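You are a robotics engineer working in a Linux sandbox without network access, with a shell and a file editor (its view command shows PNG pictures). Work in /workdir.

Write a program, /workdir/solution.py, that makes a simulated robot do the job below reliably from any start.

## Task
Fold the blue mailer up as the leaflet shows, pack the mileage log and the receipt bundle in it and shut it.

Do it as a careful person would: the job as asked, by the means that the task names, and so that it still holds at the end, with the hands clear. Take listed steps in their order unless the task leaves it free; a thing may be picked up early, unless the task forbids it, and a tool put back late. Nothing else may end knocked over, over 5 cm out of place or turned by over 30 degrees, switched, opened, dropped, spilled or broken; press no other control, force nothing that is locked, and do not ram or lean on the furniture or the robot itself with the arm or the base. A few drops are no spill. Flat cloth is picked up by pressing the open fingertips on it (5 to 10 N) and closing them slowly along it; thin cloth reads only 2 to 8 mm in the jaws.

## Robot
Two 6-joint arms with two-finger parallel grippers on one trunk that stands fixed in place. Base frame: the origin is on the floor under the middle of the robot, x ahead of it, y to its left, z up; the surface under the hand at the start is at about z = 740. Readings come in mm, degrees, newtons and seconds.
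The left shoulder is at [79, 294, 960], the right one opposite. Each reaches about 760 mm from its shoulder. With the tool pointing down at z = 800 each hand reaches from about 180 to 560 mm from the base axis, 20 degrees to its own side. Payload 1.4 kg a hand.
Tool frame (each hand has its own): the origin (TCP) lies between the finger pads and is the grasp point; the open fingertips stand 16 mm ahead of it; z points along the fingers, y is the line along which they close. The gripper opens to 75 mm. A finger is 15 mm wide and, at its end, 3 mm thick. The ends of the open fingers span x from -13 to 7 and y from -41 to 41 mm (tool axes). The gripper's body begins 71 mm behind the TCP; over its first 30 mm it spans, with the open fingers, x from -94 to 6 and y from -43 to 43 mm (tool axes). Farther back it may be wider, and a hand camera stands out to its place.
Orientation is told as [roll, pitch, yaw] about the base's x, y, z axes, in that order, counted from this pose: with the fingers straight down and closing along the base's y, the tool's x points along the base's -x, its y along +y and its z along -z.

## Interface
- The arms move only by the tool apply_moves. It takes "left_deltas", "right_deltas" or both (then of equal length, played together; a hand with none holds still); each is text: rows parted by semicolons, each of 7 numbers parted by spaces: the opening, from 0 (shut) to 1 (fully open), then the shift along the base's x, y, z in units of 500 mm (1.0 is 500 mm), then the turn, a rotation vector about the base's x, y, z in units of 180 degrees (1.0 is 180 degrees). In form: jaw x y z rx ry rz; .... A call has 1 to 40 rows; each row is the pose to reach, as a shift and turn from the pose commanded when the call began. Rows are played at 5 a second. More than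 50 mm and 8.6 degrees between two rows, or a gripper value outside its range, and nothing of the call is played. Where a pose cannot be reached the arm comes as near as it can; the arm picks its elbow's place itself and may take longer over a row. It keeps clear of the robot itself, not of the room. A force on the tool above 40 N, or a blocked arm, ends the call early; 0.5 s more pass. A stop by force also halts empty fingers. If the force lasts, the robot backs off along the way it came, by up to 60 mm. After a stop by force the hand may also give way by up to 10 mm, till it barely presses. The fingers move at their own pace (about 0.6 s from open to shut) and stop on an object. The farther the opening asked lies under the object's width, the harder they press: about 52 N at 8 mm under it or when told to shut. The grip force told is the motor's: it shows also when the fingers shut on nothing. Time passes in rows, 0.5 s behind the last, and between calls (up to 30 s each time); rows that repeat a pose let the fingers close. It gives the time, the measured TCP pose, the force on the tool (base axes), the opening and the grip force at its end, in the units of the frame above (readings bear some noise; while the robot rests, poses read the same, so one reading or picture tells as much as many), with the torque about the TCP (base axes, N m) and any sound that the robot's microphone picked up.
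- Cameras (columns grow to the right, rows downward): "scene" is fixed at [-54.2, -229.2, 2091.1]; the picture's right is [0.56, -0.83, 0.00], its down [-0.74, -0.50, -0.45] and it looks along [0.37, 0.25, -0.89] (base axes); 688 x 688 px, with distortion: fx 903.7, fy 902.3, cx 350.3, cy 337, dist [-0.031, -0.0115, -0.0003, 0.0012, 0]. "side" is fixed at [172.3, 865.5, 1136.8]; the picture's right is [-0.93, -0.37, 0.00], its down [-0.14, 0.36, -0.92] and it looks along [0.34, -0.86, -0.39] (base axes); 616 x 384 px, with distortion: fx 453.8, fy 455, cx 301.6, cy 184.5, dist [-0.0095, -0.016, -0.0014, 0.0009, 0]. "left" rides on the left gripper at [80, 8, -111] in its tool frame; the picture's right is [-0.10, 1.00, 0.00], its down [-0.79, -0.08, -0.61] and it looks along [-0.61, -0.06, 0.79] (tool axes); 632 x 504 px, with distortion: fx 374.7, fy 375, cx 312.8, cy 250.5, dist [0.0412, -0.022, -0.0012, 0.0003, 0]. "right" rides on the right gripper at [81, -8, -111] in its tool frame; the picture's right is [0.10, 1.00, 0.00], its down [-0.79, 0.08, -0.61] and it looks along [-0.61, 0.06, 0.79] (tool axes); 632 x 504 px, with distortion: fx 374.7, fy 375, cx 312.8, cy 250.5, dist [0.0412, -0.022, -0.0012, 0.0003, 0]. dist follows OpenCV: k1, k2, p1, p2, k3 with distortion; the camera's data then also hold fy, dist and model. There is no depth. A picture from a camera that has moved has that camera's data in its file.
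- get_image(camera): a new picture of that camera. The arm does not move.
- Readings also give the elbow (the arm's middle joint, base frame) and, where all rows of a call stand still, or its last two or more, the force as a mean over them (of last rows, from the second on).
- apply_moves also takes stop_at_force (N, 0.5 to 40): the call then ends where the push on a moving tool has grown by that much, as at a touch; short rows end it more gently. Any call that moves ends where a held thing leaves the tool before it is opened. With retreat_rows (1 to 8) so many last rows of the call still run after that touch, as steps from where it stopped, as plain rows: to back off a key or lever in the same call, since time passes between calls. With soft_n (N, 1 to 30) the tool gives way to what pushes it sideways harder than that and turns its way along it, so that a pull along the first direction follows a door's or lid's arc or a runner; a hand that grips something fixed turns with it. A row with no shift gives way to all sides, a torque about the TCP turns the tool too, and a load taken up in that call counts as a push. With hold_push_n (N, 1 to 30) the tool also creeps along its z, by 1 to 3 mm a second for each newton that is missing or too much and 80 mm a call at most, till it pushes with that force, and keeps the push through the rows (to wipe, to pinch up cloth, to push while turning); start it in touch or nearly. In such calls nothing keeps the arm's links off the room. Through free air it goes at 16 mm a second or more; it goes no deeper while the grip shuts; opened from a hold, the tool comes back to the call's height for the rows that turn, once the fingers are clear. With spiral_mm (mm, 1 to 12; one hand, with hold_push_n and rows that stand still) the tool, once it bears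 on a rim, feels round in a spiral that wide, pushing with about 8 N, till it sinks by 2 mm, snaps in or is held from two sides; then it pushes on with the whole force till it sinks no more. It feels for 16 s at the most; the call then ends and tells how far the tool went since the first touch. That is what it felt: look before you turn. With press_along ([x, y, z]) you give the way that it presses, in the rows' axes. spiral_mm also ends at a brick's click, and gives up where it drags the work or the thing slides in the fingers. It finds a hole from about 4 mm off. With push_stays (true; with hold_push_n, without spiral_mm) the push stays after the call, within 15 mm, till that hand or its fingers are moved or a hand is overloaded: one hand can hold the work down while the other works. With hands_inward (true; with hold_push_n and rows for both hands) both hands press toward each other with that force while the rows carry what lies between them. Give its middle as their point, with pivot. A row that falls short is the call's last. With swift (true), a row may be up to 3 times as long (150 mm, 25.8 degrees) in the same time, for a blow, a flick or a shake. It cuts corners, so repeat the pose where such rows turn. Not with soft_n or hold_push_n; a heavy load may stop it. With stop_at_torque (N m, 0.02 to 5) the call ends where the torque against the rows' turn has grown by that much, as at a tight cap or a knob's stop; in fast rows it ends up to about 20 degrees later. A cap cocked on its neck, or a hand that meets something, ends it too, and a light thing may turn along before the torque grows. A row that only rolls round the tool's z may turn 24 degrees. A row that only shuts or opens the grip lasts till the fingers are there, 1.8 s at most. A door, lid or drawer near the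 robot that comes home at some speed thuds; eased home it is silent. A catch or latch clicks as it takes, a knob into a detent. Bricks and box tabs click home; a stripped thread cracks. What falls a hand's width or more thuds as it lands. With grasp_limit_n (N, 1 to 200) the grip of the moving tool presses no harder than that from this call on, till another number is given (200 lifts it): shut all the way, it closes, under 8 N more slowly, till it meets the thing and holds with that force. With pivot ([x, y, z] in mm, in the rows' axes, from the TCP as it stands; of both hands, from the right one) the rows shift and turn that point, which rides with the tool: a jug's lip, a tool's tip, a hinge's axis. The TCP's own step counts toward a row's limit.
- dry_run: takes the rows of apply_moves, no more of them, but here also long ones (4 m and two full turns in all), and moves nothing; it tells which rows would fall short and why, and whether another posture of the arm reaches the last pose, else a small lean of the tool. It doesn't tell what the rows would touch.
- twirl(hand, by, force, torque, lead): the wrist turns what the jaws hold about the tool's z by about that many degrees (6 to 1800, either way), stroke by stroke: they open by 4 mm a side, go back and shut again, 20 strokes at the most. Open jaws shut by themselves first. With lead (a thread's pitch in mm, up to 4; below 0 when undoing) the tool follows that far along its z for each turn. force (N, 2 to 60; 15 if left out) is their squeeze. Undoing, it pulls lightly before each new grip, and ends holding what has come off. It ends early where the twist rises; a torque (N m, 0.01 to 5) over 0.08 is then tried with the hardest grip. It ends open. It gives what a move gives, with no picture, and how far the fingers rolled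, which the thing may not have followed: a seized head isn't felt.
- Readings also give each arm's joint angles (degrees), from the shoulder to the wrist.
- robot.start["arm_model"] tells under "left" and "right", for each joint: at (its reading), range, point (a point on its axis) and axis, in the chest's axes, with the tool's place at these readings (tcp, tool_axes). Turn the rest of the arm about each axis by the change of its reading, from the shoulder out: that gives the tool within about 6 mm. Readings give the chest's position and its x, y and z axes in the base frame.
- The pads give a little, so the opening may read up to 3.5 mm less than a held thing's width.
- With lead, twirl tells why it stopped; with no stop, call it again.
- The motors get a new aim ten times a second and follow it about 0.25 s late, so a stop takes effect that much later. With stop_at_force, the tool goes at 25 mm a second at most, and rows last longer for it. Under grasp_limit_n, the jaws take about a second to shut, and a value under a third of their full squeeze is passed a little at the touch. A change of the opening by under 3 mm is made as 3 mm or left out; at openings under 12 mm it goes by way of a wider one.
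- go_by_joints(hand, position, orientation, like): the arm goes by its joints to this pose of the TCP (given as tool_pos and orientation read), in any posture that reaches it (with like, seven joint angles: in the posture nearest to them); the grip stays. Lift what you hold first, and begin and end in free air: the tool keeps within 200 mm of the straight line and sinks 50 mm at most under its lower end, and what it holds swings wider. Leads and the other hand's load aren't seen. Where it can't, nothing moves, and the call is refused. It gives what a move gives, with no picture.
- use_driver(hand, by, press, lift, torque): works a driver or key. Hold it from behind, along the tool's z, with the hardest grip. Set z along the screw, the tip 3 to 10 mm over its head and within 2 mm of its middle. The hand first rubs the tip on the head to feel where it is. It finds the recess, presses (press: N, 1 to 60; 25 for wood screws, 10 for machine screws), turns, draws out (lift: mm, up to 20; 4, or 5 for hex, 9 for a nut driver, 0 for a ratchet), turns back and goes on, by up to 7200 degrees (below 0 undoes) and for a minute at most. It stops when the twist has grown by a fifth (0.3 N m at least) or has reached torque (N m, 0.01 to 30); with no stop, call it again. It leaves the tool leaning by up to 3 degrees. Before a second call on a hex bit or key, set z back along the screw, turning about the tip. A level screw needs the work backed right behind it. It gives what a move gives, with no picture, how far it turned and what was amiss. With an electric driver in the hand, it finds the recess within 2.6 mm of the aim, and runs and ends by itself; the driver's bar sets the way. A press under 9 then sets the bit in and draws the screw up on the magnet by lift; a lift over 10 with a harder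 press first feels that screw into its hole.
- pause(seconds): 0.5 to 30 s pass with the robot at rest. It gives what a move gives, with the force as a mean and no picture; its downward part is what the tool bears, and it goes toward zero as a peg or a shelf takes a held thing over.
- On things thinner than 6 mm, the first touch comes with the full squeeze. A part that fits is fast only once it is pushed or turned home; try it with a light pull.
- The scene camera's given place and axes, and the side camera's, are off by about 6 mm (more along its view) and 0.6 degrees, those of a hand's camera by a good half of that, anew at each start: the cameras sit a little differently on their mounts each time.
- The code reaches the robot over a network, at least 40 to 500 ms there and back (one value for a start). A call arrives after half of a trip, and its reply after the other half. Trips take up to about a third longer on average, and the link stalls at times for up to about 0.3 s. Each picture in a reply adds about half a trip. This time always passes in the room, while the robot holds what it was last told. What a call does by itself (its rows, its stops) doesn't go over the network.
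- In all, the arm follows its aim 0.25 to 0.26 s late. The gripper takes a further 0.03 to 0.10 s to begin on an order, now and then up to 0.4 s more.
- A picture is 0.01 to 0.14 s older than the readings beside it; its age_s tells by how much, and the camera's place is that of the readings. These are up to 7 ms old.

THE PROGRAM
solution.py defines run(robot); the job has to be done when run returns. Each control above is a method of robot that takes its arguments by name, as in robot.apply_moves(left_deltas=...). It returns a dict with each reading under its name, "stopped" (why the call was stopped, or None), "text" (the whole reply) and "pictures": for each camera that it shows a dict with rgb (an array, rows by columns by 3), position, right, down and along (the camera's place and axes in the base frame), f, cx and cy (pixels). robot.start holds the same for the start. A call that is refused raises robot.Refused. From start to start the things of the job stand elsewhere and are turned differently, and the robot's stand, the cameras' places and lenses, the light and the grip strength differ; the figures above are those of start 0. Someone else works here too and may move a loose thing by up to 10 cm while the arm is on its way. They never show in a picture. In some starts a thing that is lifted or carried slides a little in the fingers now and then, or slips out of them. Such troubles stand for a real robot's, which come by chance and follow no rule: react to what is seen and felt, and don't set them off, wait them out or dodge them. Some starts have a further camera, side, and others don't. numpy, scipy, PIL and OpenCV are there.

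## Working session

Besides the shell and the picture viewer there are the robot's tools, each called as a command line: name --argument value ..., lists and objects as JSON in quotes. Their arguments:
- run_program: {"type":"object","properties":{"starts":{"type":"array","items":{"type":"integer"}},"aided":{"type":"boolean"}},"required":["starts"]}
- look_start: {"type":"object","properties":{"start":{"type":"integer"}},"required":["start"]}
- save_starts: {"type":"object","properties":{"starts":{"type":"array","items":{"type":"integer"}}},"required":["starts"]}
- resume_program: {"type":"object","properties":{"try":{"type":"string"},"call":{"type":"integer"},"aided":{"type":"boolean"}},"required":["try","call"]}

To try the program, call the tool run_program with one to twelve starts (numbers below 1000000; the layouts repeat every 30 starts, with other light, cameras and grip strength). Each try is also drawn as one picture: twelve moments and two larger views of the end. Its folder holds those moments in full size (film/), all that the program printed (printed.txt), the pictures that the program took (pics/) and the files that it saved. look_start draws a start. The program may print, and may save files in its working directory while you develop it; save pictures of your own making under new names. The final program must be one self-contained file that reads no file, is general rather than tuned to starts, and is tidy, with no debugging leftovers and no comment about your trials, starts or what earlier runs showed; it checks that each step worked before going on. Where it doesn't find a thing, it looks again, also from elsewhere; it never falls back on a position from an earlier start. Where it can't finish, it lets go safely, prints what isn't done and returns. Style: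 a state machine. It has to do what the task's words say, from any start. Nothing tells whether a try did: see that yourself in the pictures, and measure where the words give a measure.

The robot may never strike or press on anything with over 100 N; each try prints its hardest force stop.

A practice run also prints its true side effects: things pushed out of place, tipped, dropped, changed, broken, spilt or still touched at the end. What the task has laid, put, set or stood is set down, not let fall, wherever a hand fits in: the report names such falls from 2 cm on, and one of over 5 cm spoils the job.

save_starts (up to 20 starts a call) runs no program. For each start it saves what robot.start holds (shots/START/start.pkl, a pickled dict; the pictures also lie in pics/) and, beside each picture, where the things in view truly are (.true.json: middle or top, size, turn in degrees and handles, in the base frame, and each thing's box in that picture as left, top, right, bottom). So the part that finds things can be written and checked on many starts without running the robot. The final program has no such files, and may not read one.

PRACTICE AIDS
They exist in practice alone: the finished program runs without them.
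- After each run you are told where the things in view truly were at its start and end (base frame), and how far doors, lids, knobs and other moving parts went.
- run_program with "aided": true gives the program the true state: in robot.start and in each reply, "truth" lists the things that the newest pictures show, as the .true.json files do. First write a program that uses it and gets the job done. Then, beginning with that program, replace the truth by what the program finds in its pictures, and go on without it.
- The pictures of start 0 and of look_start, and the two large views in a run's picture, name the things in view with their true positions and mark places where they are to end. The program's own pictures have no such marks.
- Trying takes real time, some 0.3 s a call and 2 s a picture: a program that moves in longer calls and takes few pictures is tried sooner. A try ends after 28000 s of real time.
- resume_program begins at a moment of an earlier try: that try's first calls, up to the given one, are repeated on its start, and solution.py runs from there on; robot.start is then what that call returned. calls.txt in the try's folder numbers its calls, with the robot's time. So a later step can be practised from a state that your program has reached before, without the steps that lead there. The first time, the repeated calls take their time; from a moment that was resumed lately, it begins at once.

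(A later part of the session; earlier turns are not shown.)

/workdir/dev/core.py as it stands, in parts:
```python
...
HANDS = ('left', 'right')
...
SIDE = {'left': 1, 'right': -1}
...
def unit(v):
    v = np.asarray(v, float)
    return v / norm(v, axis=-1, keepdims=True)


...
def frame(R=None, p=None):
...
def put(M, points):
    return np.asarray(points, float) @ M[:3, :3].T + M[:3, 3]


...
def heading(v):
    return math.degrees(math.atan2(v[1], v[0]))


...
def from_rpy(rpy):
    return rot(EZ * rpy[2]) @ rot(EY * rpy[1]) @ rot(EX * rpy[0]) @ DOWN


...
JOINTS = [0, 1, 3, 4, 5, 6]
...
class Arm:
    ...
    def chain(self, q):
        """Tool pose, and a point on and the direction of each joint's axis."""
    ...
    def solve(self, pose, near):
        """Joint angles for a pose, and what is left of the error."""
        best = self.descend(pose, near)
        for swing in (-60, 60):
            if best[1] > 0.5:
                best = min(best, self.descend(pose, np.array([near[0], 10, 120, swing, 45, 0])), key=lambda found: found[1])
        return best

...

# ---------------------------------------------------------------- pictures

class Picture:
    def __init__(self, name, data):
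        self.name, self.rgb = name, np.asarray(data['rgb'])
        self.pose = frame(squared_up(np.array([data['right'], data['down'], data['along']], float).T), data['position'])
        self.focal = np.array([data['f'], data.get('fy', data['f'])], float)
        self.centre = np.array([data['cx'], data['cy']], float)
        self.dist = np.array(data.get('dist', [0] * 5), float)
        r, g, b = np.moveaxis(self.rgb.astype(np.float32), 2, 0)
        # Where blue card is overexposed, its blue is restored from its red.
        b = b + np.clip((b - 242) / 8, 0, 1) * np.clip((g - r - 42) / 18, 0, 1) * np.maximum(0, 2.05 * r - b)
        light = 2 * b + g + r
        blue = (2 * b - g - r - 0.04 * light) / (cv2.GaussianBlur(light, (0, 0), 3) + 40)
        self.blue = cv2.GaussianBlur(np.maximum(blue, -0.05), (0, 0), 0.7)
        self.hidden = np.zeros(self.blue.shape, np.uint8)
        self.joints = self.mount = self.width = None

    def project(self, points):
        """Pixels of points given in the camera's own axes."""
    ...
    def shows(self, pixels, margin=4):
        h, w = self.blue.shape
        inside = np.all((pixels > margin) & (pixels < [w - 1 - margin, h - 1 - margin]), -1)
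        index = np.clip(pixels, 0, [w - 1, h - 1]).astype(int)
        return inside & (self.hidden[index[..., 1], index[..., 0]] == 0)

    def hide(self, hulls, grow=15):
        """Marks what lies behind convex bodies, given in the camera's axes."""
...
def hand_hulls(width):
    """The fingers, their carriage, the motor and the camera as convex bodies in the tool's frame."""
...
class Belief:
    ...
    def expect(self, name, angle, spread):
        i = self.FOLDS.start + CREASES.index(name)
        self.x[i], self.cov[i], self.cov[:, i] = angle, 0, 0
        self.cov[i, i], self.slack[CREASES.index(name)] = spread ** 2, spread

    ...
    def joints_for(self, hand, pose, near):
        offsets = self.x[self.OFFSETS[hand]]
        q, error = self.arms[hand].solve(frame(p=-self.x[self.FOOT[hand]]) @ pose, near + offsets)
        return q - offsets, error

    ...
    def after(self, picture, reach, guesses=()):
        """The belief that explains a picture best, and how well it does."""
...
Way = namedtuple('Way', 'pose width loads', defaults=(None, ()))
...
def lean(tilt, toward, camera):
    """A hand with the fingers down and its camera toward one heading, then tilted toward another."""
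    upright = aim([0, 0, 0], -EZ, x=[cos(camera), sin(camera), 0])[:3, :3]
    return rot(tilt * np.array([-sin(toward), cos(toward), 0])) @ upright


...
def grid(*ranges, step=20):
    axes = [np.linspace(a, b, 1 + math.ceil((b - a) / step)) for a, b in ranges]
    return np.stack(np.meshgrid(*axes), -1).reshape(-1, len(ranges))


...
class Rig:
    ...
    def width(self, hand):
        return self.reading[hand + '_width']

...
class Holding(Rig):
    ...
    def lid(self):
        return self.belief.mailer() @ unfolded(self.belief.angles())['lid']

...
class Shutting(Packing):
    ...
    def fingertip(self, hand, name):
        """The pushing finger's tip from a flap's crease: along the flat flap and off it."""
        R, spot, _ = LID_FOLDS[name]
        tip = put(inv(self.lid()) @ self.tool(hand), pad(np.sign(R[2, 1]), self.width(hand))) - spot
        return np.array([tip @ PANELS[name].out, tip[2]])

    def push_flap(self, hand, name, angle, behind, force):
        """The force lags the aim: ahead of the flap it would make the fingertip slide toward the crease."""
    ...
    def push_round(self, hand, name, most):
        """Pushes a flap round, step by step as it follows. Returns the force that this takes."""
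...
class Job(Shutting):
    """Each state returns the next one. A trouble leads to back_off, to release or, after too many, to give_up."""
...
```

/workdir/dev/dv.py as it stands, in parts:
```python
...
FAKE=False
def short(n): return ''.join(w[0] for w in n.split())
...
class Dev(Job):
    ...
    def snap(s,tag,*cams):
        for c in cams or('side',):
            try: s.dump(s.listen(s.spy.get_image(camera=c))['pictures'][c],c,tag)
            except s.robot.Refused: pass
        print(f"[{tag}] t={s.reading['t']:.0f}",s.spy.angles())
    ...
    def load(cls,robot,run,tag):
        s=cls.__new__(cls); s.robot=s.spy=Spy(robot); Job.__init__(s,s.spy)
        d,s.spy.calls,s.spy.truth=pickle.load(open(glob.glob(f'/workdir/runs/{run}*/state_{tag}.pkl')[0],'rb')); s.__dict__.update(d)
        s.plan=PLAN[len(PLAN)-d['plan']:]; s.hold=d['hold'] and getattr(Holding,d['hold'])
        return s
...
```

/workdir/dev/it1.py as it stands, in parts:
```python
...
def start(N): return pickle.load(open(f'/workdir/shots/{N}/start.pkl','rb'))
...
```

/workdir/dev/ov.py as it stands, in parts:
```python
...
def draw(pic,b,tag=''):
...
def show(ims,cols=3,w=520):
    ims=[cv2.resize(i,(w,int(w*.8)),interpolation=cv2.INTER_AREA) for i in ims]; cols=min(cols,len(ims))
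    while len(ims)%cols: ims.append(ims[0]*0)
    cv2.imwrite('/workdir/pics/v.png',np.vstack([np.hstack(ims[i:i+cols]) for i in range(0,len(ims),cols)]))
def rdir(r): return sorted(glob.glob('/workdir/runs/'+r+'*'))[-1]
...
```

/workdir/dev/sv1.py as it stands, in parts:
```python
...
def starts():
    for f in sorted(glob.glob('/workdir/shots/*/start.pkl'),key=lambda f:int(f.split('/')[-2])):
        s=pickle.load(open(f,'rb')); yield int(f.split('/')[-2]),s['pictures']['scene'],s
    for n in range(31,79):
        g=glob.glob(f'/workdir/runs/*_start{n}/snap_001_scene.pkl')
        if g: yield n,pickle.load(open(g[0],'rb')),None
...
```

View /workdir/pics/v.png

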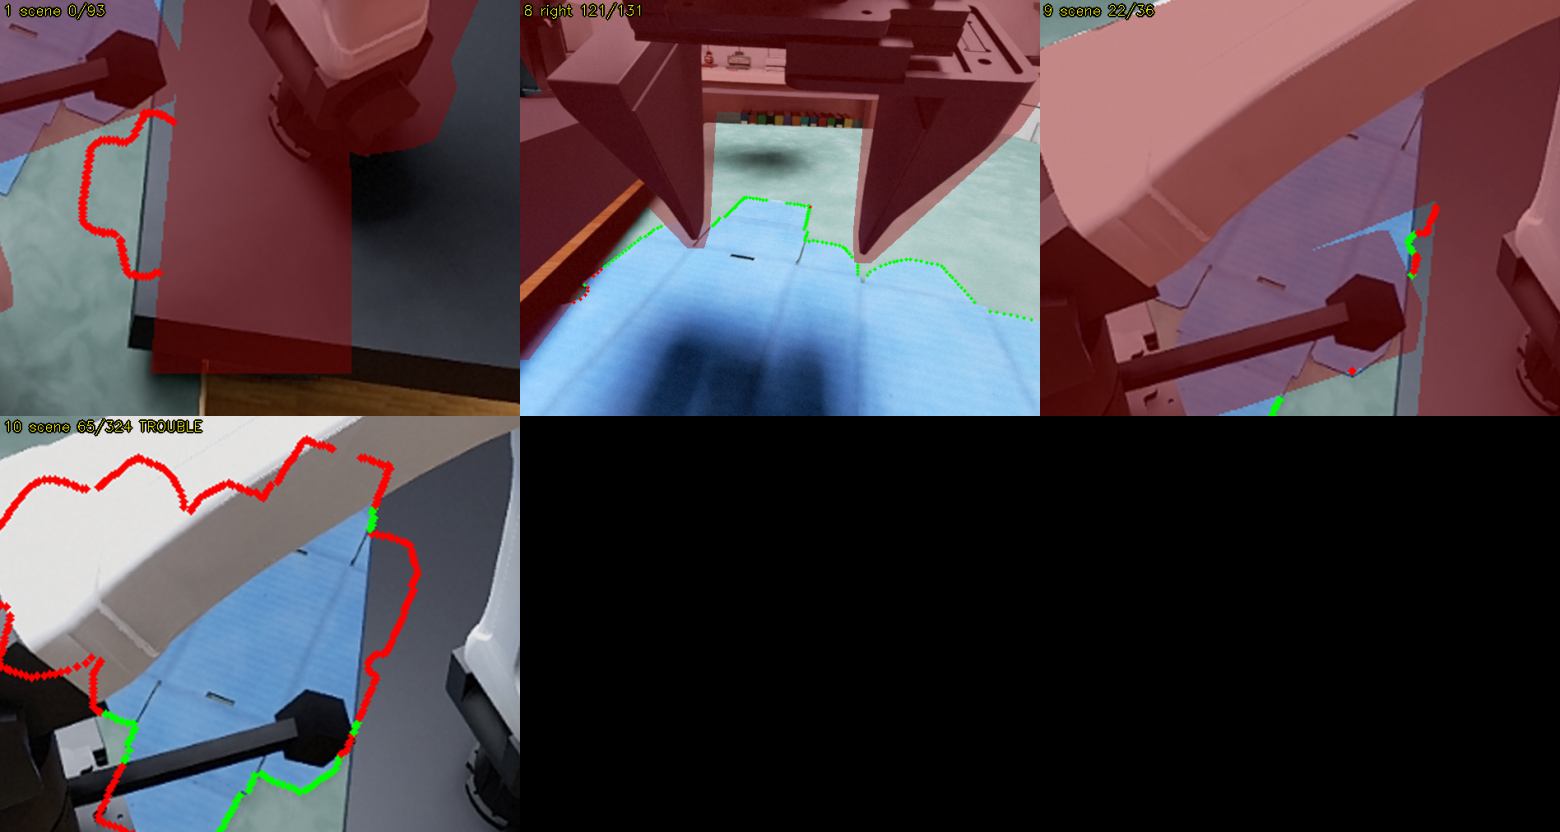

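```bash
cd /workdir; sed -n '/^class Picture/,/^def find_edges/p' src/c_vision.py | head -60; sed -n '/^class Belief/,/def fit/p' src/c_vision.py | head -75; cat > dev/t30.py <<'E'
from core import *
import pickle,glob
np.set_printoptions(precision=2,suppress=True,linewidth=200)
work=grid((200,480),(0,300),(760,760))
C=[(270,430,950),(190,500,950),(150,540,950),(330,470,900),(250,560,880),(120,560,1050)]
rows=[]
for f in sorted(glob.glob('/workdir/shots/*/start.pkl'),key=lambda f:int(f.split('/')[-2])):
    st=pickle.load(open(f,'rb'))
    class R: start=st; Refused=Exception
    g=Job(R); p0=st['pictures']['scene']; out=[]
    for hand in HANDS:
        o=[]
        for c in C:
            way=Way(frame(lean(0,0,180+SIDE[hand]*30),[c[0],SIDE[hand]*c[1],c[2]]))
            q,err=g.belief.joints_for(hand,way.pose,g.told[hand].joints)
            joints=g.arms[hand].chain(q)[1]
            pic=Picture('scene',p0); back=inv(pic.pose)
            ball=unit([v for v in itertools.product((-1,0,1),repeat=3) if any(v)])
            pic.hide([put(back,np.vstack([a+45*ball,b+45*ball])) for a,b in zip(joints,joints[1:])]+[put(back@way.pose,h) for h in hand_hulls(75)],3)
            o.append(1-pic.shows(pic.project(put(back,work))).mean() if err<1 else 9)
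        out.append(o)
    if max(out[0][0],out[1][0])>.2: print(f.split('/')[-2],np.round(p0['position']),np.array(out[0]),np.array(out[1]))
E
cd dev; python3 t30.py
```

```text
class Picture:
    def __init__(self, name, data):
        self.name, self.rgb = name, np.asarray(data['rgb'])
        self.pose = frame(squared_up(np.array([data['right'], data['down'], data['along']], float).T), data['position'])
        self.focal = np.array([data['f'], data.get('fy', data['f'])], float)
        self.centre = np.array([data['cx'], data['cy']], float)
        self.dist = np.array(data.get('dist', [0] * 5), float)
        r, g, b = np.moveaxis(self.rgb.astype(np.float32), 2, 0)
        # Where blue card is overexposed, its blue is restored from its red.
        b = b + np.clip((b - 242) / 8, 0, 1) * np.clip((g - r - 42) / 18, 0, 1) * np.maximum(0, 2.05 * r - b)
        light = 2 * b + g + r
        blue = (2 * b - g - r - 0.04 * light) / (cv2.GaussianBlur(light, (0, 0), 3) + 40)
        self.blue = cv2.GaussianBlur(np.maximum(blue, -0.05), (0, 0), 0.7)
        self.hidden = np.zeros(self.blue.shape, np.uint8)
        self.joints = self.mount = self.width = None

    def project(self, points):
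        """Pixels of points given in the camera's own axes."""
        z = np.maximum(points[..., 2], 1e-3)
        x, y = points[..., 0] / z, points[..., 1] / z
        k1, k2, p1, p2, k3 = self.dist
        r2 = np.minimum(x * x + y * y, 2.0)
        g = 1 + r2 * (k1 + r2 * (k2 + r2 * k3))
        return self.centre + self.focal * np.stack([x * g + 2 * p1 * x * y + p2 * (r2 + 2 * x * x),
                                                    y * g + 2 * p2 * x * y + p1 * (r2 + 2 * y * y)], -1)

    def shows(self, pixels, margin=4):
        h, w = self.blue.shape
        inside = np.all((pixels > margin) & (pixels < [w - 1 - margin, h - 1 - margin]), -1)
        index = np.clip(pixels, 0, [w - 1, h - 1]).astype(int)
        return inside & (self.hidden[index[..., 1], index[..., 0]] == 0)

    def hide(self, hulls, grow=15):
        """Marks what lies behind convex bodies, given in the camera's axes."""
        mask = np.zeros_like(self.hidden)
        for hull in hulls:
            hull = hull[hull[:, 2] > 5]
            if len(hull):
                cv2.fillConvexPoly(mask, cv2.convexHull(np.clip(self.project(hull), -3e3, 3e3).astype(np.int32)), 1)
        self.hidden |= cv2.dilate(mask, np.ones((grow, grow), np.uint8))


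def sample(image, pixels):
    pixels = pixels.astype(np.float32)
    return cv2.remap(image, pixels[..., 0], pixels[..., 1], cv2.INTER_LINEAR, borderMode=cv2.BORDER_REPLICATE)


def edge_response(image, pixels, normals, radius):
    """How much the image falls off across each edge at offsets from -radius to radius, and its value beyond."""
    offsets = np.arange(-radius - 2, radius + 3.0)
    line = pixels[:, None] + normals[:, None] * offsets[:, None]
    along = (normals[:, ::-1] * [-2, 2])[:, None]
    profile = (sample(image, line - along) + sample(image, line) + sample(image, line + along)) / 3
    beyond = (profile[:, 3:-1] + profile[:, 4:]) / 2
    return (profile[:, :-4] + profile[:, 1:-3]) / 2 - beyond, np.minimum(profile[:, 3:-1], profile[:, 4:])


def find_edges(image, pixels, normals, radii):
class Belief:
    """A Kalman filter over the arms' and cameras' errors, the mailer's place and its fold angles."""

    OFFSETS = {'left': slice(0, 6), 'right': slice(15, 21)}
    FOOT = {'left': slice(6, 9), 'right': slice(21, 24)}
    MOUNT = {'left': slice(9, 15), 'right': slice(24, 30), 'scene': slice(30, 36)}
    PLACE, FOLDS = slice(36, 42), slice(42, 42 + len(CREASES))

    def __init__(self, arms):
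        self.arms = arms
        per_arm = [2.2] * 6 + [3] * 3 + [3, 3, 8] + [0.3] * 3
        spread = np.array(per_arm * 2 + [6, 6, 18, 0.5, 0.5, 0.5] + [1] * 6 + [0.1] * len(CREASES))
        self.x, self.cov = np.zeros(len(spread)), np.diag(spread ** 2.0)
        self.anchor, self.root, self.last_joints = np.eye(4), 'base', {}
        self.slack = np.full(len(CREASES), 0.1)  # by how much each fold may change unseen

    def copy(self):
        twin = copy.copy(self)
        twin.x, twin.cov, twin.slack = self.x.copy(), self.cov.copy(), self.slack.copy()
        return twin

    def root_pose(self):
        change = self.x[self.PLACE]
        return frame(rot(change[3:]) @ self.anchor[:3, :3], self.anchor[:3, 3] + change[:3])

    def mailer(self):
        return self.root_pose() @ inv(unfolded(self.angles())[self.root])

    def put_root(self, pose, spread=None):
        self.anchor, self.x[self.PLACE] = pose, 0
        if spread is not None:
            self.cov[self.PLACE], self.cov[:, self.PLACE] = 0, 0
            self.loosen(self.PLACE, spread)

    def hang_from(self, name):
        """From now on the other panels' places follow from this one's."""
        self.put_root(self.mailer() @ unfolded(self.angles())[name])
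        self.root = name

    def lay_mailer(self, shift, turn, pose=None):
        """The mailer lies on the table, about where it was believed to be."""
        pose, self.root = self.mailer() if pose is None else pose, 'base'
        self.put_root(flat(*pose[:2, 3], heading(pose[:3, 0])), [shift, shift, 0.05, 0.05, 0.05, turn])

    def angles(self):
        return dict(zip(CREASES, self.x[self.FOLDS]))

    def angle(self, name):
        return self.x[self.FOLDS][CREASES.index(name)]

    def expect(self, name, angle, spread):
        i = self.FOLDS.start + CREASES.index(name)
        self.x[i], self.cov[i], self.cov[:, i] = angle, 0, 0
        self.cov[i, i], self.slack[CREASES.index(name)] = spread ** 2, spread

    def loosen(self, part, spread):
        self.cov[part, part] += np.diag(np.square(spread))

    def tool(self, hand, joints):
        return frame(p=self.x[self.FOOT[hand]]) @ self.arms[hand].forward(joints + self.x[self.OFFSETS[hand]])

    def joints_for(self, hand, pose, near):
        offsets = self.x[self.OFFSETS[hand]]
        q, error = self.arms[hand].solve(frame(p=-self.x[self.FOOT[hand]]) @ pose, near + offsets)
        return q - offsets, error

    def mount_error(self, name):
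        error = self.x[self.MOUNT[name]]
        return frame(rot(error[3:]), error[:3])

    def camera(self, picture):
        if picture.name in HANDS:
            return self.tool(picture.name, picture.joints) @ picture.mount @ self.mount_error(picture.name)
        return picture.pose @ self.mount_error(picture.name)

3 [  29.  712. 1880.] [0.66 0.31 0.15 0.55 0.25 9.  ] [0. 0. 0. 0. 0. 9.]
150 [-368. -953. 2069.] [0. 0. 0. 0. 0. 9.] [0.23 0.2  0.13 0.03 0.   9.  ]
159 [-1416.  1636.  2333.] [0.37 0.44 0.47 0.38 0.4  9.  ] [0. 0. 0. 0. 0. 9.]
160 [ 228.  798. 1379.] [0.81 0.65 0.24 0.48 0.84 9.  ] [0. 0. 0. 0. 0. 9.]
```

```bash
cd /workdir; sed -n '/^CP pre_tuck/,/^\[tuck/p' runs/160_start85/log.txt | cut -c1-60,150-260 | head -30; echo; sed -n '/^CP pre_tuck/,/^\[tuck/p' runs/160_start67/log.txt | grep -o 'tf=[0-9]*\|TRUE\|^!!.*' | tr '\n' ' '; for s in 72 79 80 81 82 84 160; do echo; echo -n "$s: "; sed -n '/^CP pre_tuck/,/^\[tuck/p' runs/160_start$s/log.txt | grep -o 'tf=[0-9]*\|TRUE\|^!!.*' | tr '\n' ' '; done; echo; diff <(sed -n '/def fold_tuck/,/def astride_tuck/p' dev/src_159/e_steps.py) <(sed -n '/def fold_tuck/,/def astride_tuck/p' src/e_steps.py); sed -n '275,294p' runs/160_start68/calls.txt | cut -c1-200; python3 dev/sheet.py -r 160_start68 -s 71 75 -n 3 -w 480
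```

```text
CP pre_tuck call 268 t 606.9
  look 69 right 53/55 at [346.  140.  740.5] 0 tilt 0 fw=89  box [359, 138, 742] -1 tilt 0 fw=89 bw=90 lfe=89 lbe=89 low=90 lwt=95 liw=84 rlw=94 rwt=95 
!! tuck work work>work>fold_tuck>push_round call 287 snap 70
[TROUBLE] t=635 box [358, 138, 742] -2 tilt 0 fw=90 bw=90 tf
CP trouble291 call 291 t 634.7
Trouble in trying to fold the tuck flap: the tuck flap does 
CP pre_tuck_295 call 295 t 648.8
  look 74 right 57/59 at [356.9 140.5 742.4] 3 tilt 2 fw=89 | TRUE box [368, 137, 743] 2 tilt 2 fw=90 bw=90 tf=13 lfe=89 low=90 lwt=95 liw=84 rlw=94 rwt=95 riw=84 
!! tuck work work>work>fold_tuck>push_round call 314 snap 75
[TROUBLE] t=675 box [363, 138, 741] -2 tilt 0 fw=90 bw=91 l=
CP trouble318 call 318 t 675.2
Trouble in trying to fold the tuck flap: the tuck flap does 
CP pre_tuck_322 call 322 t 689.4
  look 79 right 57/58 at [362.4 141.6 741.6] 3 tilt 1 fw=89 | TRUE box [374, 137, 742] 2 tilt 0 fw=90 bw=90 tf=15 lfe=89 low=90 lwt=95 liw=84 rlw=94 rwt=95 riw=84 
  look 80 right 80/82 at [352.  141.  739.6] 0 tilt 1 fw=90 | TRUE box [366, 138, 741] -1 tilt 0 fw=90 bw=91 tf=54 lfe=89 lbe=89 low=90 lwt=95 liw=84 rlw=94 rwt=95 
[tuck] t=715 box [366, 138, 741] -1 tilt 0 fw=90 bw=91 tf=54

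TRUE tf=52 TRUE tf=52 tf=53 TRUE tf=52 tf=49 TRUE tf=50 tf=50 TRUE tf=50 tf=50 TRUE tf=50 !! tuck work work>work call 301 snap 75 tf=50 tf=51 TRUE tf=50 tf=50 TRUE tf=50 tf=50 TRUE tf=50 tf=54 TRUE tf=53 tf=53 
72: TRUE tf= tf=55 TRUE tf=55 tf=55 
79: TRUE tf=58 TRUE tf=58 tf=58 
80: TRUE tf=54 TRUE tf=55 tf=55 
81: TRUE tf=58 TRUE tf=58 tf=58 
82: TRUE tf=55 TRUE tf=55 tf=55 
84: TRUE tf=54 TRUE tf=53 tf=53 
160: TRUE tf=56 TRUE tf=56 tf=56 
3,10c3,15
<         self.push_round('right', 'tuck flap', 81)
<         self.wait(SETTING_TIME)
<         wide = self.round_crease('tuck flap', 80, -8)._replace(width=FULL_WIDTH)
<         self.move(hold=2, left=[self.goal['left']._replace(loads=self.goal['left'].loads[:1])], right=[wide])
<         self.move(step=10, right=[drawn_back(wide, 70)])
<         self.belief.expect('tuck flap', 58, 8)
<         self.measure('right', 'tuck flap', 42, 28, 10)
<         return self.belief.angle('tuck flap') > 48
---
>         most = 70
>         for _ in range(3):
>             self.push_round('right', 'tuck flap', most)
>             self.wait(SETTING_TIME)
>             wide = self.round_crease('tuck flap', 80, -8)._replace(width=FULL_WIDTH)
>             self.move(hold=2, left=[self.goal['left']._replace(loads=self.goal['left'].loads[:1])], right=[wide])
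>             self.move(step=10, right=[drawn_back(wide, 70)])
>             self.belief.expect('tuck flap', 55, 8)
>             self.measure('right', 'tuck flap', 42, 28, 10)
>             if self.belief.angle('tuck flap') > 53:
>                 return True
>             most += min(15, (58 - self.belief.angle('tuck flap')) / 0.6)
>         return False
275 611.3 s apply_moves
276 611.5 s get_image
277 613.5 s apply_moves
278 615.3 s apply_moves
279 616.6 s apply_moves
280 617.7 s apply_moves
281 618.8 s apply_moves
282 619.8 s apply_moves
283 620.9 s apply_moves
284 622.2 s apply_moves
285 623.3 s apply_moves
286 624.4 s apply_moves
287 625.5 s apply_moves
288 626.5 s apply_moves
289 627.6 s apply_moves
290 628.7 s apply_moves
291 629.7 s apply_moves
292 630.8 s apply_moves
293 631.9 s apply_moves
294 632.0 s get_image
/workdir/runs/160_start68
```

View /workdir/pics/v.png

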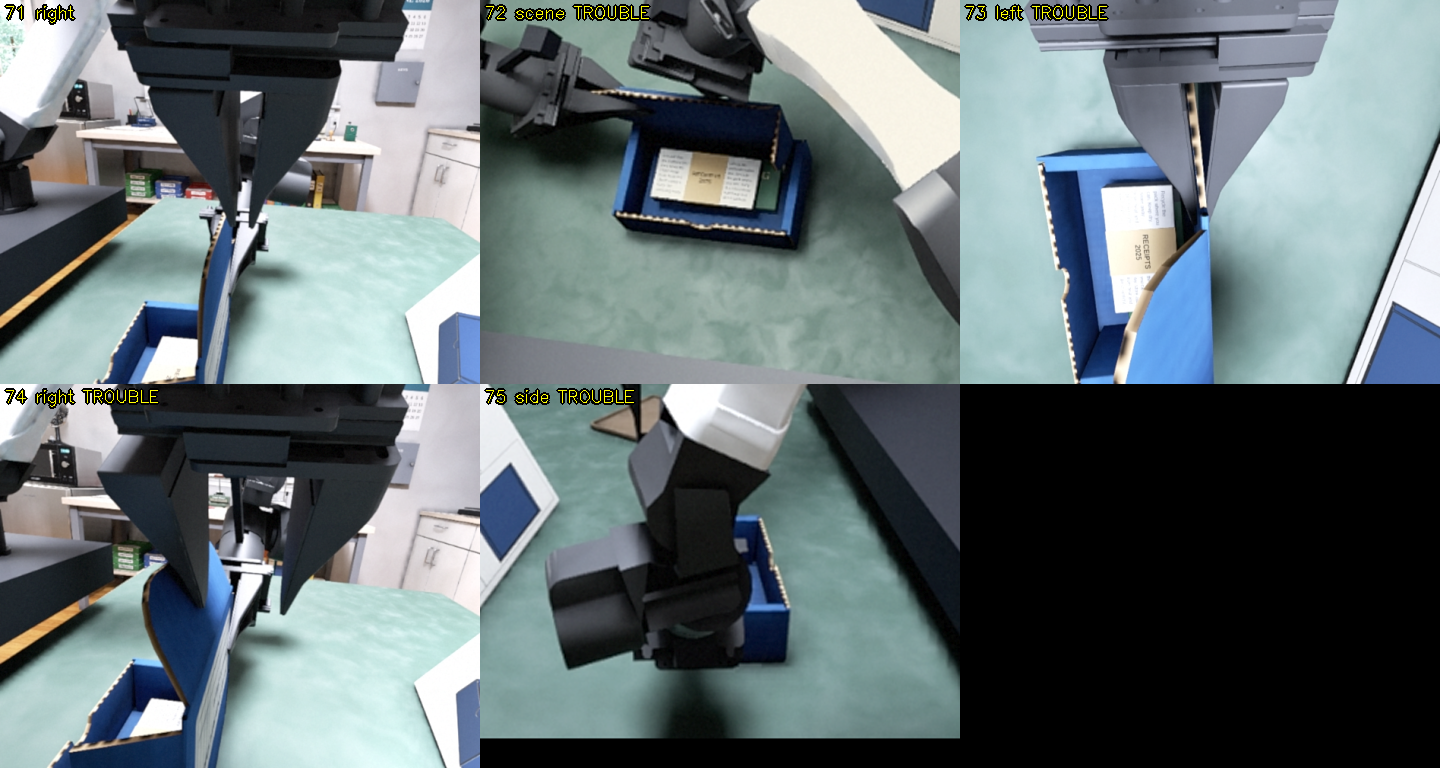

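```bash
cd /workdir; cat dev/pr.py; cat >> dev/dv.py <<'E'
def _push_flap(s,hand,name,angle,behind,force):
    Job.push_flap(s,hand,name,angle,behind,force)
    if not FAKE:
        t=s.fingertip(hand,name); L=s.lid()
        print(f'  flap {short(name)} aim {angle:.0f} F {force:.1f} got {heading(t):.0f} lever {norm(t):.0f} w {s.width(hand)} Fm',L[:3,:3].T@np.array(s.reading[hand+'_ft_force']))
Dev.push_flap=_push_flap
E
cat > dev/exp.py <<'E'
from pr import *
def run(robot):
    g=load(robot,'160_start68'); 
    g.snap('a','side','right')
    old=g.push_flap
    def pf(*a):
        old(*a); g.snap('x','right')
    g.push_flap=pf
    try: g.push_round('right','tuck flap',70)
    except Trouble as e: print(e)
E
```

```text
from dv import *
def tab(g,hand):
    T=g.spy.truth; a={n:T[n]['now'] for n in CREASES if n in T}; s=SIDE[hand]
    P=unfolded(a)[hand+' inner wall']; p=put(P,[0,s*(STRIP_END+3.5),1.5])
    f=lambda n:('%5.1f'%T[n]['now'] if n in T else '  ?  ')+(' ' if n in g.seen else '*')
    return 'fw %s bw %s ow %s wt %s iw %s'%tuple(f(n) for n in('front wall','back wall',hand+' outer wall',hand+' wall top',hand+' inner wall'))+' tab y %.1f z %.1f'%(s*p[1],p[2])
def show(g,tag,hand):
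    g.seen=set()
    for c in('left','right'):
        g.peek(c); g.seen|=set(g.spy.fresh)
    B=g.belief.mailer(); r=g.reading
    print(f'{tag:9}',tab(g,hand),'| tip',put(inv(B)@g.tool(hand),TIP),'F',B[:3,:3].T@np.array(r.get(hand+'_mean force',r[hand+'_ft_force'])),'w',g.width(hand),'G',r[hand+'_gripper_force'])
def load(robot,*names):
    """finds the saved state whose time fits the resumed moment"""
    best=None
    for f in sorted(sum((glob.glob(f'/workdir/runs/{n}*/state_*.pkl') for n in names),[])):
        d=pickle.load(open(f,'rb'))[0]
        e=abs(d['reading']['t']-robot.start['t'])+sum(norm(np.subtract(d['reading'][h+'_tool_pos'],robot.start.get(h+'_tool_pos',d['reading'][h+'_tool_pos']))) for h in HANDS)
        if best is None or e<best[0]: best=(e,f)
    run,tag=best[1].split('/')[-2],best[1].split('state_')[1][:-4]; print('loaded',run,tag,round(best[0],1))
    return Dev.load(robot,run,tag)
def watch(g,*cams):
    play=g.play
    def f(rows):
        r=play(rows); h=list(rows[0])
        g.snap(f"{sys._getframe(2).f_code.co_name}<{sys._getframe(3).f_code.co_name} {h} n={len(rows)} "+' '.join(f"{g.tool(k)[:3,3]} z{g.tool(k)[:3,2]} w{g.width(k)}" for k in h),*cams); return r
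    g.play=f
```

resume_program --try "160_start68" --call 274 --aided true

```text
start 68: the program ran to its end; ended at 636 s after 38 calls; force stops 0; side effects: records box lid is still touched; records box flap is still touched; records box left dust is still touched; picture: runs/161_start68/film.png
truly, at the start (base frame, mm): blue mailer middle [240.0, 17.0, 741.0], turned -102.0 degrees; mileage log middle [404.0, -377.0, 752.0], turned -123.0 degrees; blue mailer inside top [244.0, 16.0, 743.0], turned -102.0 degrees; receipt bundle middle [325.0, -316.0, 752.0], turned -132.0 degrees; blue mailer back wall middle [312.0, 1.0, 741.0], turned to -0.0 degrees (shut 90.0, open 0.0); blue mailer right back ear middle [289.0, -96.0, 741.0], turned to 0.0 degrees (shut 90.0, open 0.0); blue mailer right outer wall middle [216.0, -92.0, 741.0], turned to -0.0 degrees (shut 90.0, open 0.0); blue mailer lid middle [383.0, -14.0, 741.0], turned to -0.0 degrees (shut 90.0, open 0.0); blue mailer front wall middle [168.0, 33.0, 741.0], turned to 0.0 degrees (shut 90.0, open 0.0); blue mailer right wall top middle [210.0, -122.0, 741.0], turned to -0.0 degrees (shut 90.0, open 0.0); blue mailer left back ear middle [332.0, 99.0, 741.0], turned to 0.0 degrees (shut 90.0, open 0.0); blue mailer right lid wing middle [363.0, -104.0, 741.0], turned to 0.0 degrees (shut 90.0, open 0.0); blue mailer right front ear middle [148.0, -65.0, 741.0], turned to -0.0 degrees (shut 90.0, open 0.0); blue mailer left outer wall middle [264.0, 125.0, 741.0], turned to -0.0 degrees (shut 90.0, open 0.0); blue mailer right inner wall middle [203.0, -151.0, 741.0], turned to -0.0 degrees (shut 90.0, open 0.0); blue mailer left lid wing middle [403.0, 75.0, 741.0],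 turned to 0.0 degrees (shut 90.0, open 0.0)
truly, at the end (base frame, mm): blue mailer middle [346.0, 129.0, 742.0], turned -89.0 degrees; mileage log middle [357.0, 126.0, 751.0], turned -88.0 degrees; blue mailer inside top [350.0, 130.0, 743.0], turned -89.0 degrees; receipt bundle middle [351.0, 139.0, 767.0], turned -90.0 degrees; blue mailer left lid wing middle [390.0, 222.0, 841.0], turned to 3.0 degrees (shut 90.0, open 0.0); blue mailer tuck flap middle [366.0, 130.0, 887.0], turned to 87.2 degrees (shut 90.0, open 0.0); blue mailer left wall top middle [345.0, 210.0, 796.0], turned to 92.9 degrees (shut 90.0, open 0.0); blue mailer lid middle [391.0, 130.0, 841.0], turned to 1.4 degrees (shut 90.0, open 0.0); blue mailer left back ear middle [372.0, 210.0, 767.0], turned to 89.4 degrees (shut 90.0, open 0.0); blue mailer right lid wing middle [372.0, 59.0, 841.0], turned to 92.6 degrees (shut 90.0, open 0.0); blue mailer left inner wall middle [345.0, 206.0, 770.0], turned to 86.4 degrees (shut 90.0, open 0.0); blue mailer left outer wall middle [345.0, 213.0, 769.0], turned to 89.5 degrees (shut 90.0, open 0.0); blue mailer back wall middle [392.0, 130.0, 769.0], turned to 90.1 degrees (shut 90.0, open 0.0); blue mailer left front ear middle [318.0, 209.0, 768.0], turned to 89.4 degrees (shut 90.0, open 0.0); blue mailer right wall top middle [347.0, 49.0, 796.0], turned to 94.7 degrees (shut 90.0, open 0.0); blue mailer front wall middle [299.0, 129.0, 769.0], turned to 89.5 degrees (shut 90.0, open 0.0)
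truly, parts that move: blue mailer back wall turns from 90 (shut) to 0 (open) degrees: -0 at the start, -0.4 to 155.8 on the way, 90.1 at the end; blue mailer right back ear turns from 90 (shut) to 0 (open) degrees: 0 at the start, -63.5 to 152.2 on the way, 89.4 at the end; blue mailer right outer wall turns from 90 (shut) to 0 (open) degrees: -0 at the start, -1.5 to 90.4 on the way, 89.5 at the end; blue mailer lid turns from 90 (shut) to 0 (open) degrees: -0 at the start, -3.7 to 1.4 on the way, 1.4 at the end; blue mailer front wall turns from 90 (shut) to 0 (open) degrees: 0 at the start, -0.2 to 100.8 on the way, 89.5 at the end; blue mailer right wall top turns from 90 (shut) to 0 (open) degrees: -0 at the start, -0 to 99.4 on the way, 94.7 at the end; blue mailer left back ear turns from 90 (shut) to 0 (open) degrees: 0 at the start, -63.6 to 157.1 on the way, 89.4 at the end; blue mailer right lid wing turns from 90 (shut) to 0 (open) degrees: 0 at the start, 0 to 157.6 on the way, 92.6 at the end
```

```bash
cd /workdir; cat runs/161*/log.txt | cut -c1-130 | sed 's/ lfe.*//' ; python3 dev/sheet.py -r 161 -s 74 82 -n 3 -w 450
```

```text
loaded 160_start68 pre_tuck 1.4
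[a] t=606 box [347, 129, 741] 2 tilt 0 bw=90
  look 73 right 43/45 at [352.3 137.7 741.4] 2 tilt 0 fw=88 bw=89
  flap tf aim -25 F 0.0 got -25 lever 34 w 6.8 Fm [-0.1 -0.3  0. ]
[x] t=614 box [347, 129, 741] 2 tilt 0 fw=89 bw=90
  flap tf aim 22 F 5.4 got 19 lever 29 w 25.7 Fm [ 1.8 -0.8 -7. ]
[x] t=616 box [347, 129, 742] 1 tilt 0 fw=89 bw=90 tf=14
  flap tf aim 41 F 6.1 got 23 lever 29 w 34.6 Fm [ 0.3 -5.8 -0.6]
[x] t=618 box [346, 129, 742] 1 tilt 0 fw=89 bw=90 l=1 tf=15
  flap tf aim 45 F 7.0 got 24 lever 29 w 37.0 Fm [  6.4   1.5 -10.7]
[x] t=619 box [346, 129, 741] 1 tilt 0 fw=89 bw=90 l=1 tf=16
  flap tf aim 46 F 7.9 got 27 lever 29 w 37.0 Fm [ 5.2 -2.4 -5.8]
[x] t=620 box [346, 129, 741] 1 tilt 0 fw=89 bw=90 l=1 tf=17
  flap tf aim 49 F 8.0 got 30 lever 29 w 39.4 Fm [ 5.4 -1.7 -7.5]
[x] t=622 box [346, 129, 742] 1 tilt 0 fw=89 bw=90 l=1 tf=19
  flap tf aim 52 F 8.0 got 30 lever 29 w 39.4 Fm [ 6.  -1.7 -6.9]
[x] t=623 box [346, 129, 742] 1 tilt 0 fw=89 bw=90 l=1 tf=19
  flap tf aim 52 F 8.0 got 30 lever 29 w 39.4 Fm [ 7.2 -3.1 -7.8]
[x] t=624 box [346, 129, 742] 1 tilt 0 fw=90 bw=90 l=1 tf=20
  flap tf aim 52 F 8.0 got 30 lever 29 w 39.4 Fm [ 6.5 -1.4 -7.3]
[x] t=626 box [346, 129, 742] 1 tilt 0 fw=90 bw=90 l=1 tf=20
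  flap tf aim 52 F 8.0 got 31 lever 29 w 39.4 Fm [ 5.6 -1.5 -7. ]
[x] t=627 box [346, 129, 742] 1 tilt 0 fw=90 bw=90 l=1 tf=21
  flap tf aim 53 F 8.0 got 31 lever 29 w 39.4 Fm [ 6.3 -2.5 -6.3]
[x] t=628 box [346, 129, 742] 1 tilt 0 fw=90 bw=90 l=1 tf=22
  flap tf aim 53 F 8.0 got 32 lever 29 w 39.4 Fm [ 5.5 -3.2 -6.4]
[x] t=630 box [346, 129, 742] 1 tilt 0 fw=90 bw=90 l=1 tf=22
  flap tf aim 54 F 8.0 got 33 lever 29 w 39.4 Fm [ 6.4 -2.7 -5.7]
[x] t=631 box [346, 129, 741] 1 tilt 0 fw=90 bw=90 l=1 tf=25
  flap tf aim 55 F 8.0 got 36 lever 30 w 39.4 Fm [ 8.2  0.6 -9.7]
[x] t=632 box [346, 129, 741] 1 tilt 0 fw=90 bw=90 l=1 tf=31
  flap tf aim 58 F 7.8 got 42 lever 30 w 42.0 Fm [ 6.  -2.4 -5.8]
[x] t=634 box [346, 130, 742] 1 tilt 0 fw=90 bw=90 l=1 tf=37
  flap tf aim 64 F 7.9 got 52 lever 29 w 42.1 Fm [ 6.  -4.1 -0.4]
[x] t=635 box [346, 130, 742] 1 tilt 0 fw=90 bw=90 l=1 tf=53
  flap tf aim 74 F 8.0 got 77 lever 28 w 45.7 Fm [ 4.5 -4.7  0.6]
[x] t=636 box [346, 129, 742] 1 tilt 0 fw=90 bw=90 l=1 tf=87
/workdir/runs/161_start68
```

```bash
cd /workdir; sed -n 1,40p src/b_mailer.py | grep -v '^$' | cut -c1-200; sed -n '/def crease_moment/,/^def /p' src/b_mailer.py; cd dev; cat > t31.py <<'E'
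from ov import *
ims=[]
for r,n in (('160_start68',71),('160_start68',74),('160_start85',69),('160_start85',72)):
    run=rdir(r); p,pic,b=load(run,n)
    if pic.joints is None:
        rd=p['read']; q=np.array(rd['right_joint angles'])[JOINTS]; P=frame(from_rpy(rd['right_orientation']),rd['right_tool_pos'])
        pic.joints=b.arms['right'].solve(P,q)[0]; pic.mount=inv(P)@pic.pose; pic.width=rd['right_width']; b.last_joints={'right':pic.joints}
        b.expect('tuck flap',p['truth']['tuck flap']['now'],1)
    else: b,_=b.after(pic,25)
    im=draw(pic,b,f'{r} {n}'); ims.append(im[100:420,150:550])
show(ims,2,600)
E
python3 t31.py
```

```text
# ---------------------------------------------------------------- mailer
# Its frame: origin under the middle of the base, x toward the lid, y to the left, z up.
CARD = 3.0
WALL_X, WALL_H = 46.5, 55.0
EAR_Y, OUTER_Y, TOP_Y, INNER_Y, STRIP_END = 79.9, 83.3, 138.3, 145.2, 198.0
LID_X, TUCK_X, WING_Y, SLOT_Y = 101.5, 191.0, 72.0, 76.3
# hinge: a point of the crease; out: the way the panel runs from it; cuts: its cut edges, counterclockwise.
Panel = namedtuple('Panel', 'parent hinge out outline cuts')
def both_sides(half):
    return [(x, -y) for x, y in half[::-1] if y] + half
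def build_panels():
    panels = {}
    def add(name, parent, hinge, out, cuts, sx=1, sy=1):
        cuts = [np.array(cut, float)[::sx * sy] * [sx, sy] for cut in cuts[::sx * sy]]
        panels[name] = Panel(parent, np.array([hinge[0] * sx, hinge[1] * sy, CARD / 2]),
                             np.array([out[0] * sx, out[1] * sy, 0.0]), np.vstack(cuts), cuts)
    def corners(*points):
        return [[p] for p in points]
    add('base', None, (0, 0), (1, 0),
        corners((WALL_X, -OUTER_Y), (WALL_X, OUTER_Y), (-WALL_X, OUTER_Y), (-WALL_X, -OUTER_Y)))
    rim = both_sides([(90.7, 0), (91.5, 4.2), (93.8, 7.8), (97.3, 10.1), (101.5, 11), (101.5, EAR_Y)])
    add('front wall', 'base', (WALL_X, 0), (1, 0), [[(WALL_X, -EAR_Y)], rim, [(WALL_X, EAR_Y)]], sx=-1)
    add('back wall', 'base', (WALL_X, 0), (1, 0),
        corners((WALL_X, -EAR_Y), (LID_X, -EAR_Y), (LID_X, EAR_Y), (WALL_X, EAR_Y)))
    add('lid', 'back wall', (LID_X, 0), (1, 0),
        corners((LID_X, -WING_Y), (TUCK_X, -WING_Y), (TUCK_X, WING_Y), (LID_X, WING_Y)))
    add('tuck flap', 'lid', (TUCK_X, 0), (1, 0),
        [both_sides([(241, 43), (238.7, 53), (233.5, 60.5), (226, 65.4), (217, 67), (TUCK_X, 67)])])
    ear = [(99.3, EAR_Y), (98.6, 97), (84, 122), (54, 122), (50, 118), (50, EAR_Y)]
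    wing = [(185.3, WING_Y), (170, 117.5), (143, 117.5), (135, 112.5), (128, 107.5), (121, 101.8), (115.5, 96.3),
def crease_moment(name, angle):
    """N mm that it takes to fold a crease this far."""
    length = {'wall': 160 if 'outer' not in name and 'inner' not in name else 92, 'lid': 144, 'flap': 134, 'ear': 49,
              'wing': 80, 'top': 88}[name.split()[-1]]
    return 1.3 * length * max(0, min(1, angle / 15))Traceback (most recent call last):
  File "/workdir/dev/t31.py", line 4, in <module>
    run=rdir(r); p,pic,b=load(run,n)
                         ~~~~^^^^^^^
  File "/workdir/dev/ov.py", line 12, in load
    if pic.name in HANDS: b.last_joints={pic.name:pic.joints+30}
                                                  ~~~~~~~~~~^~~
TypeError: unsupported operand type(s) for +: 'NoneType' and 'int'
```

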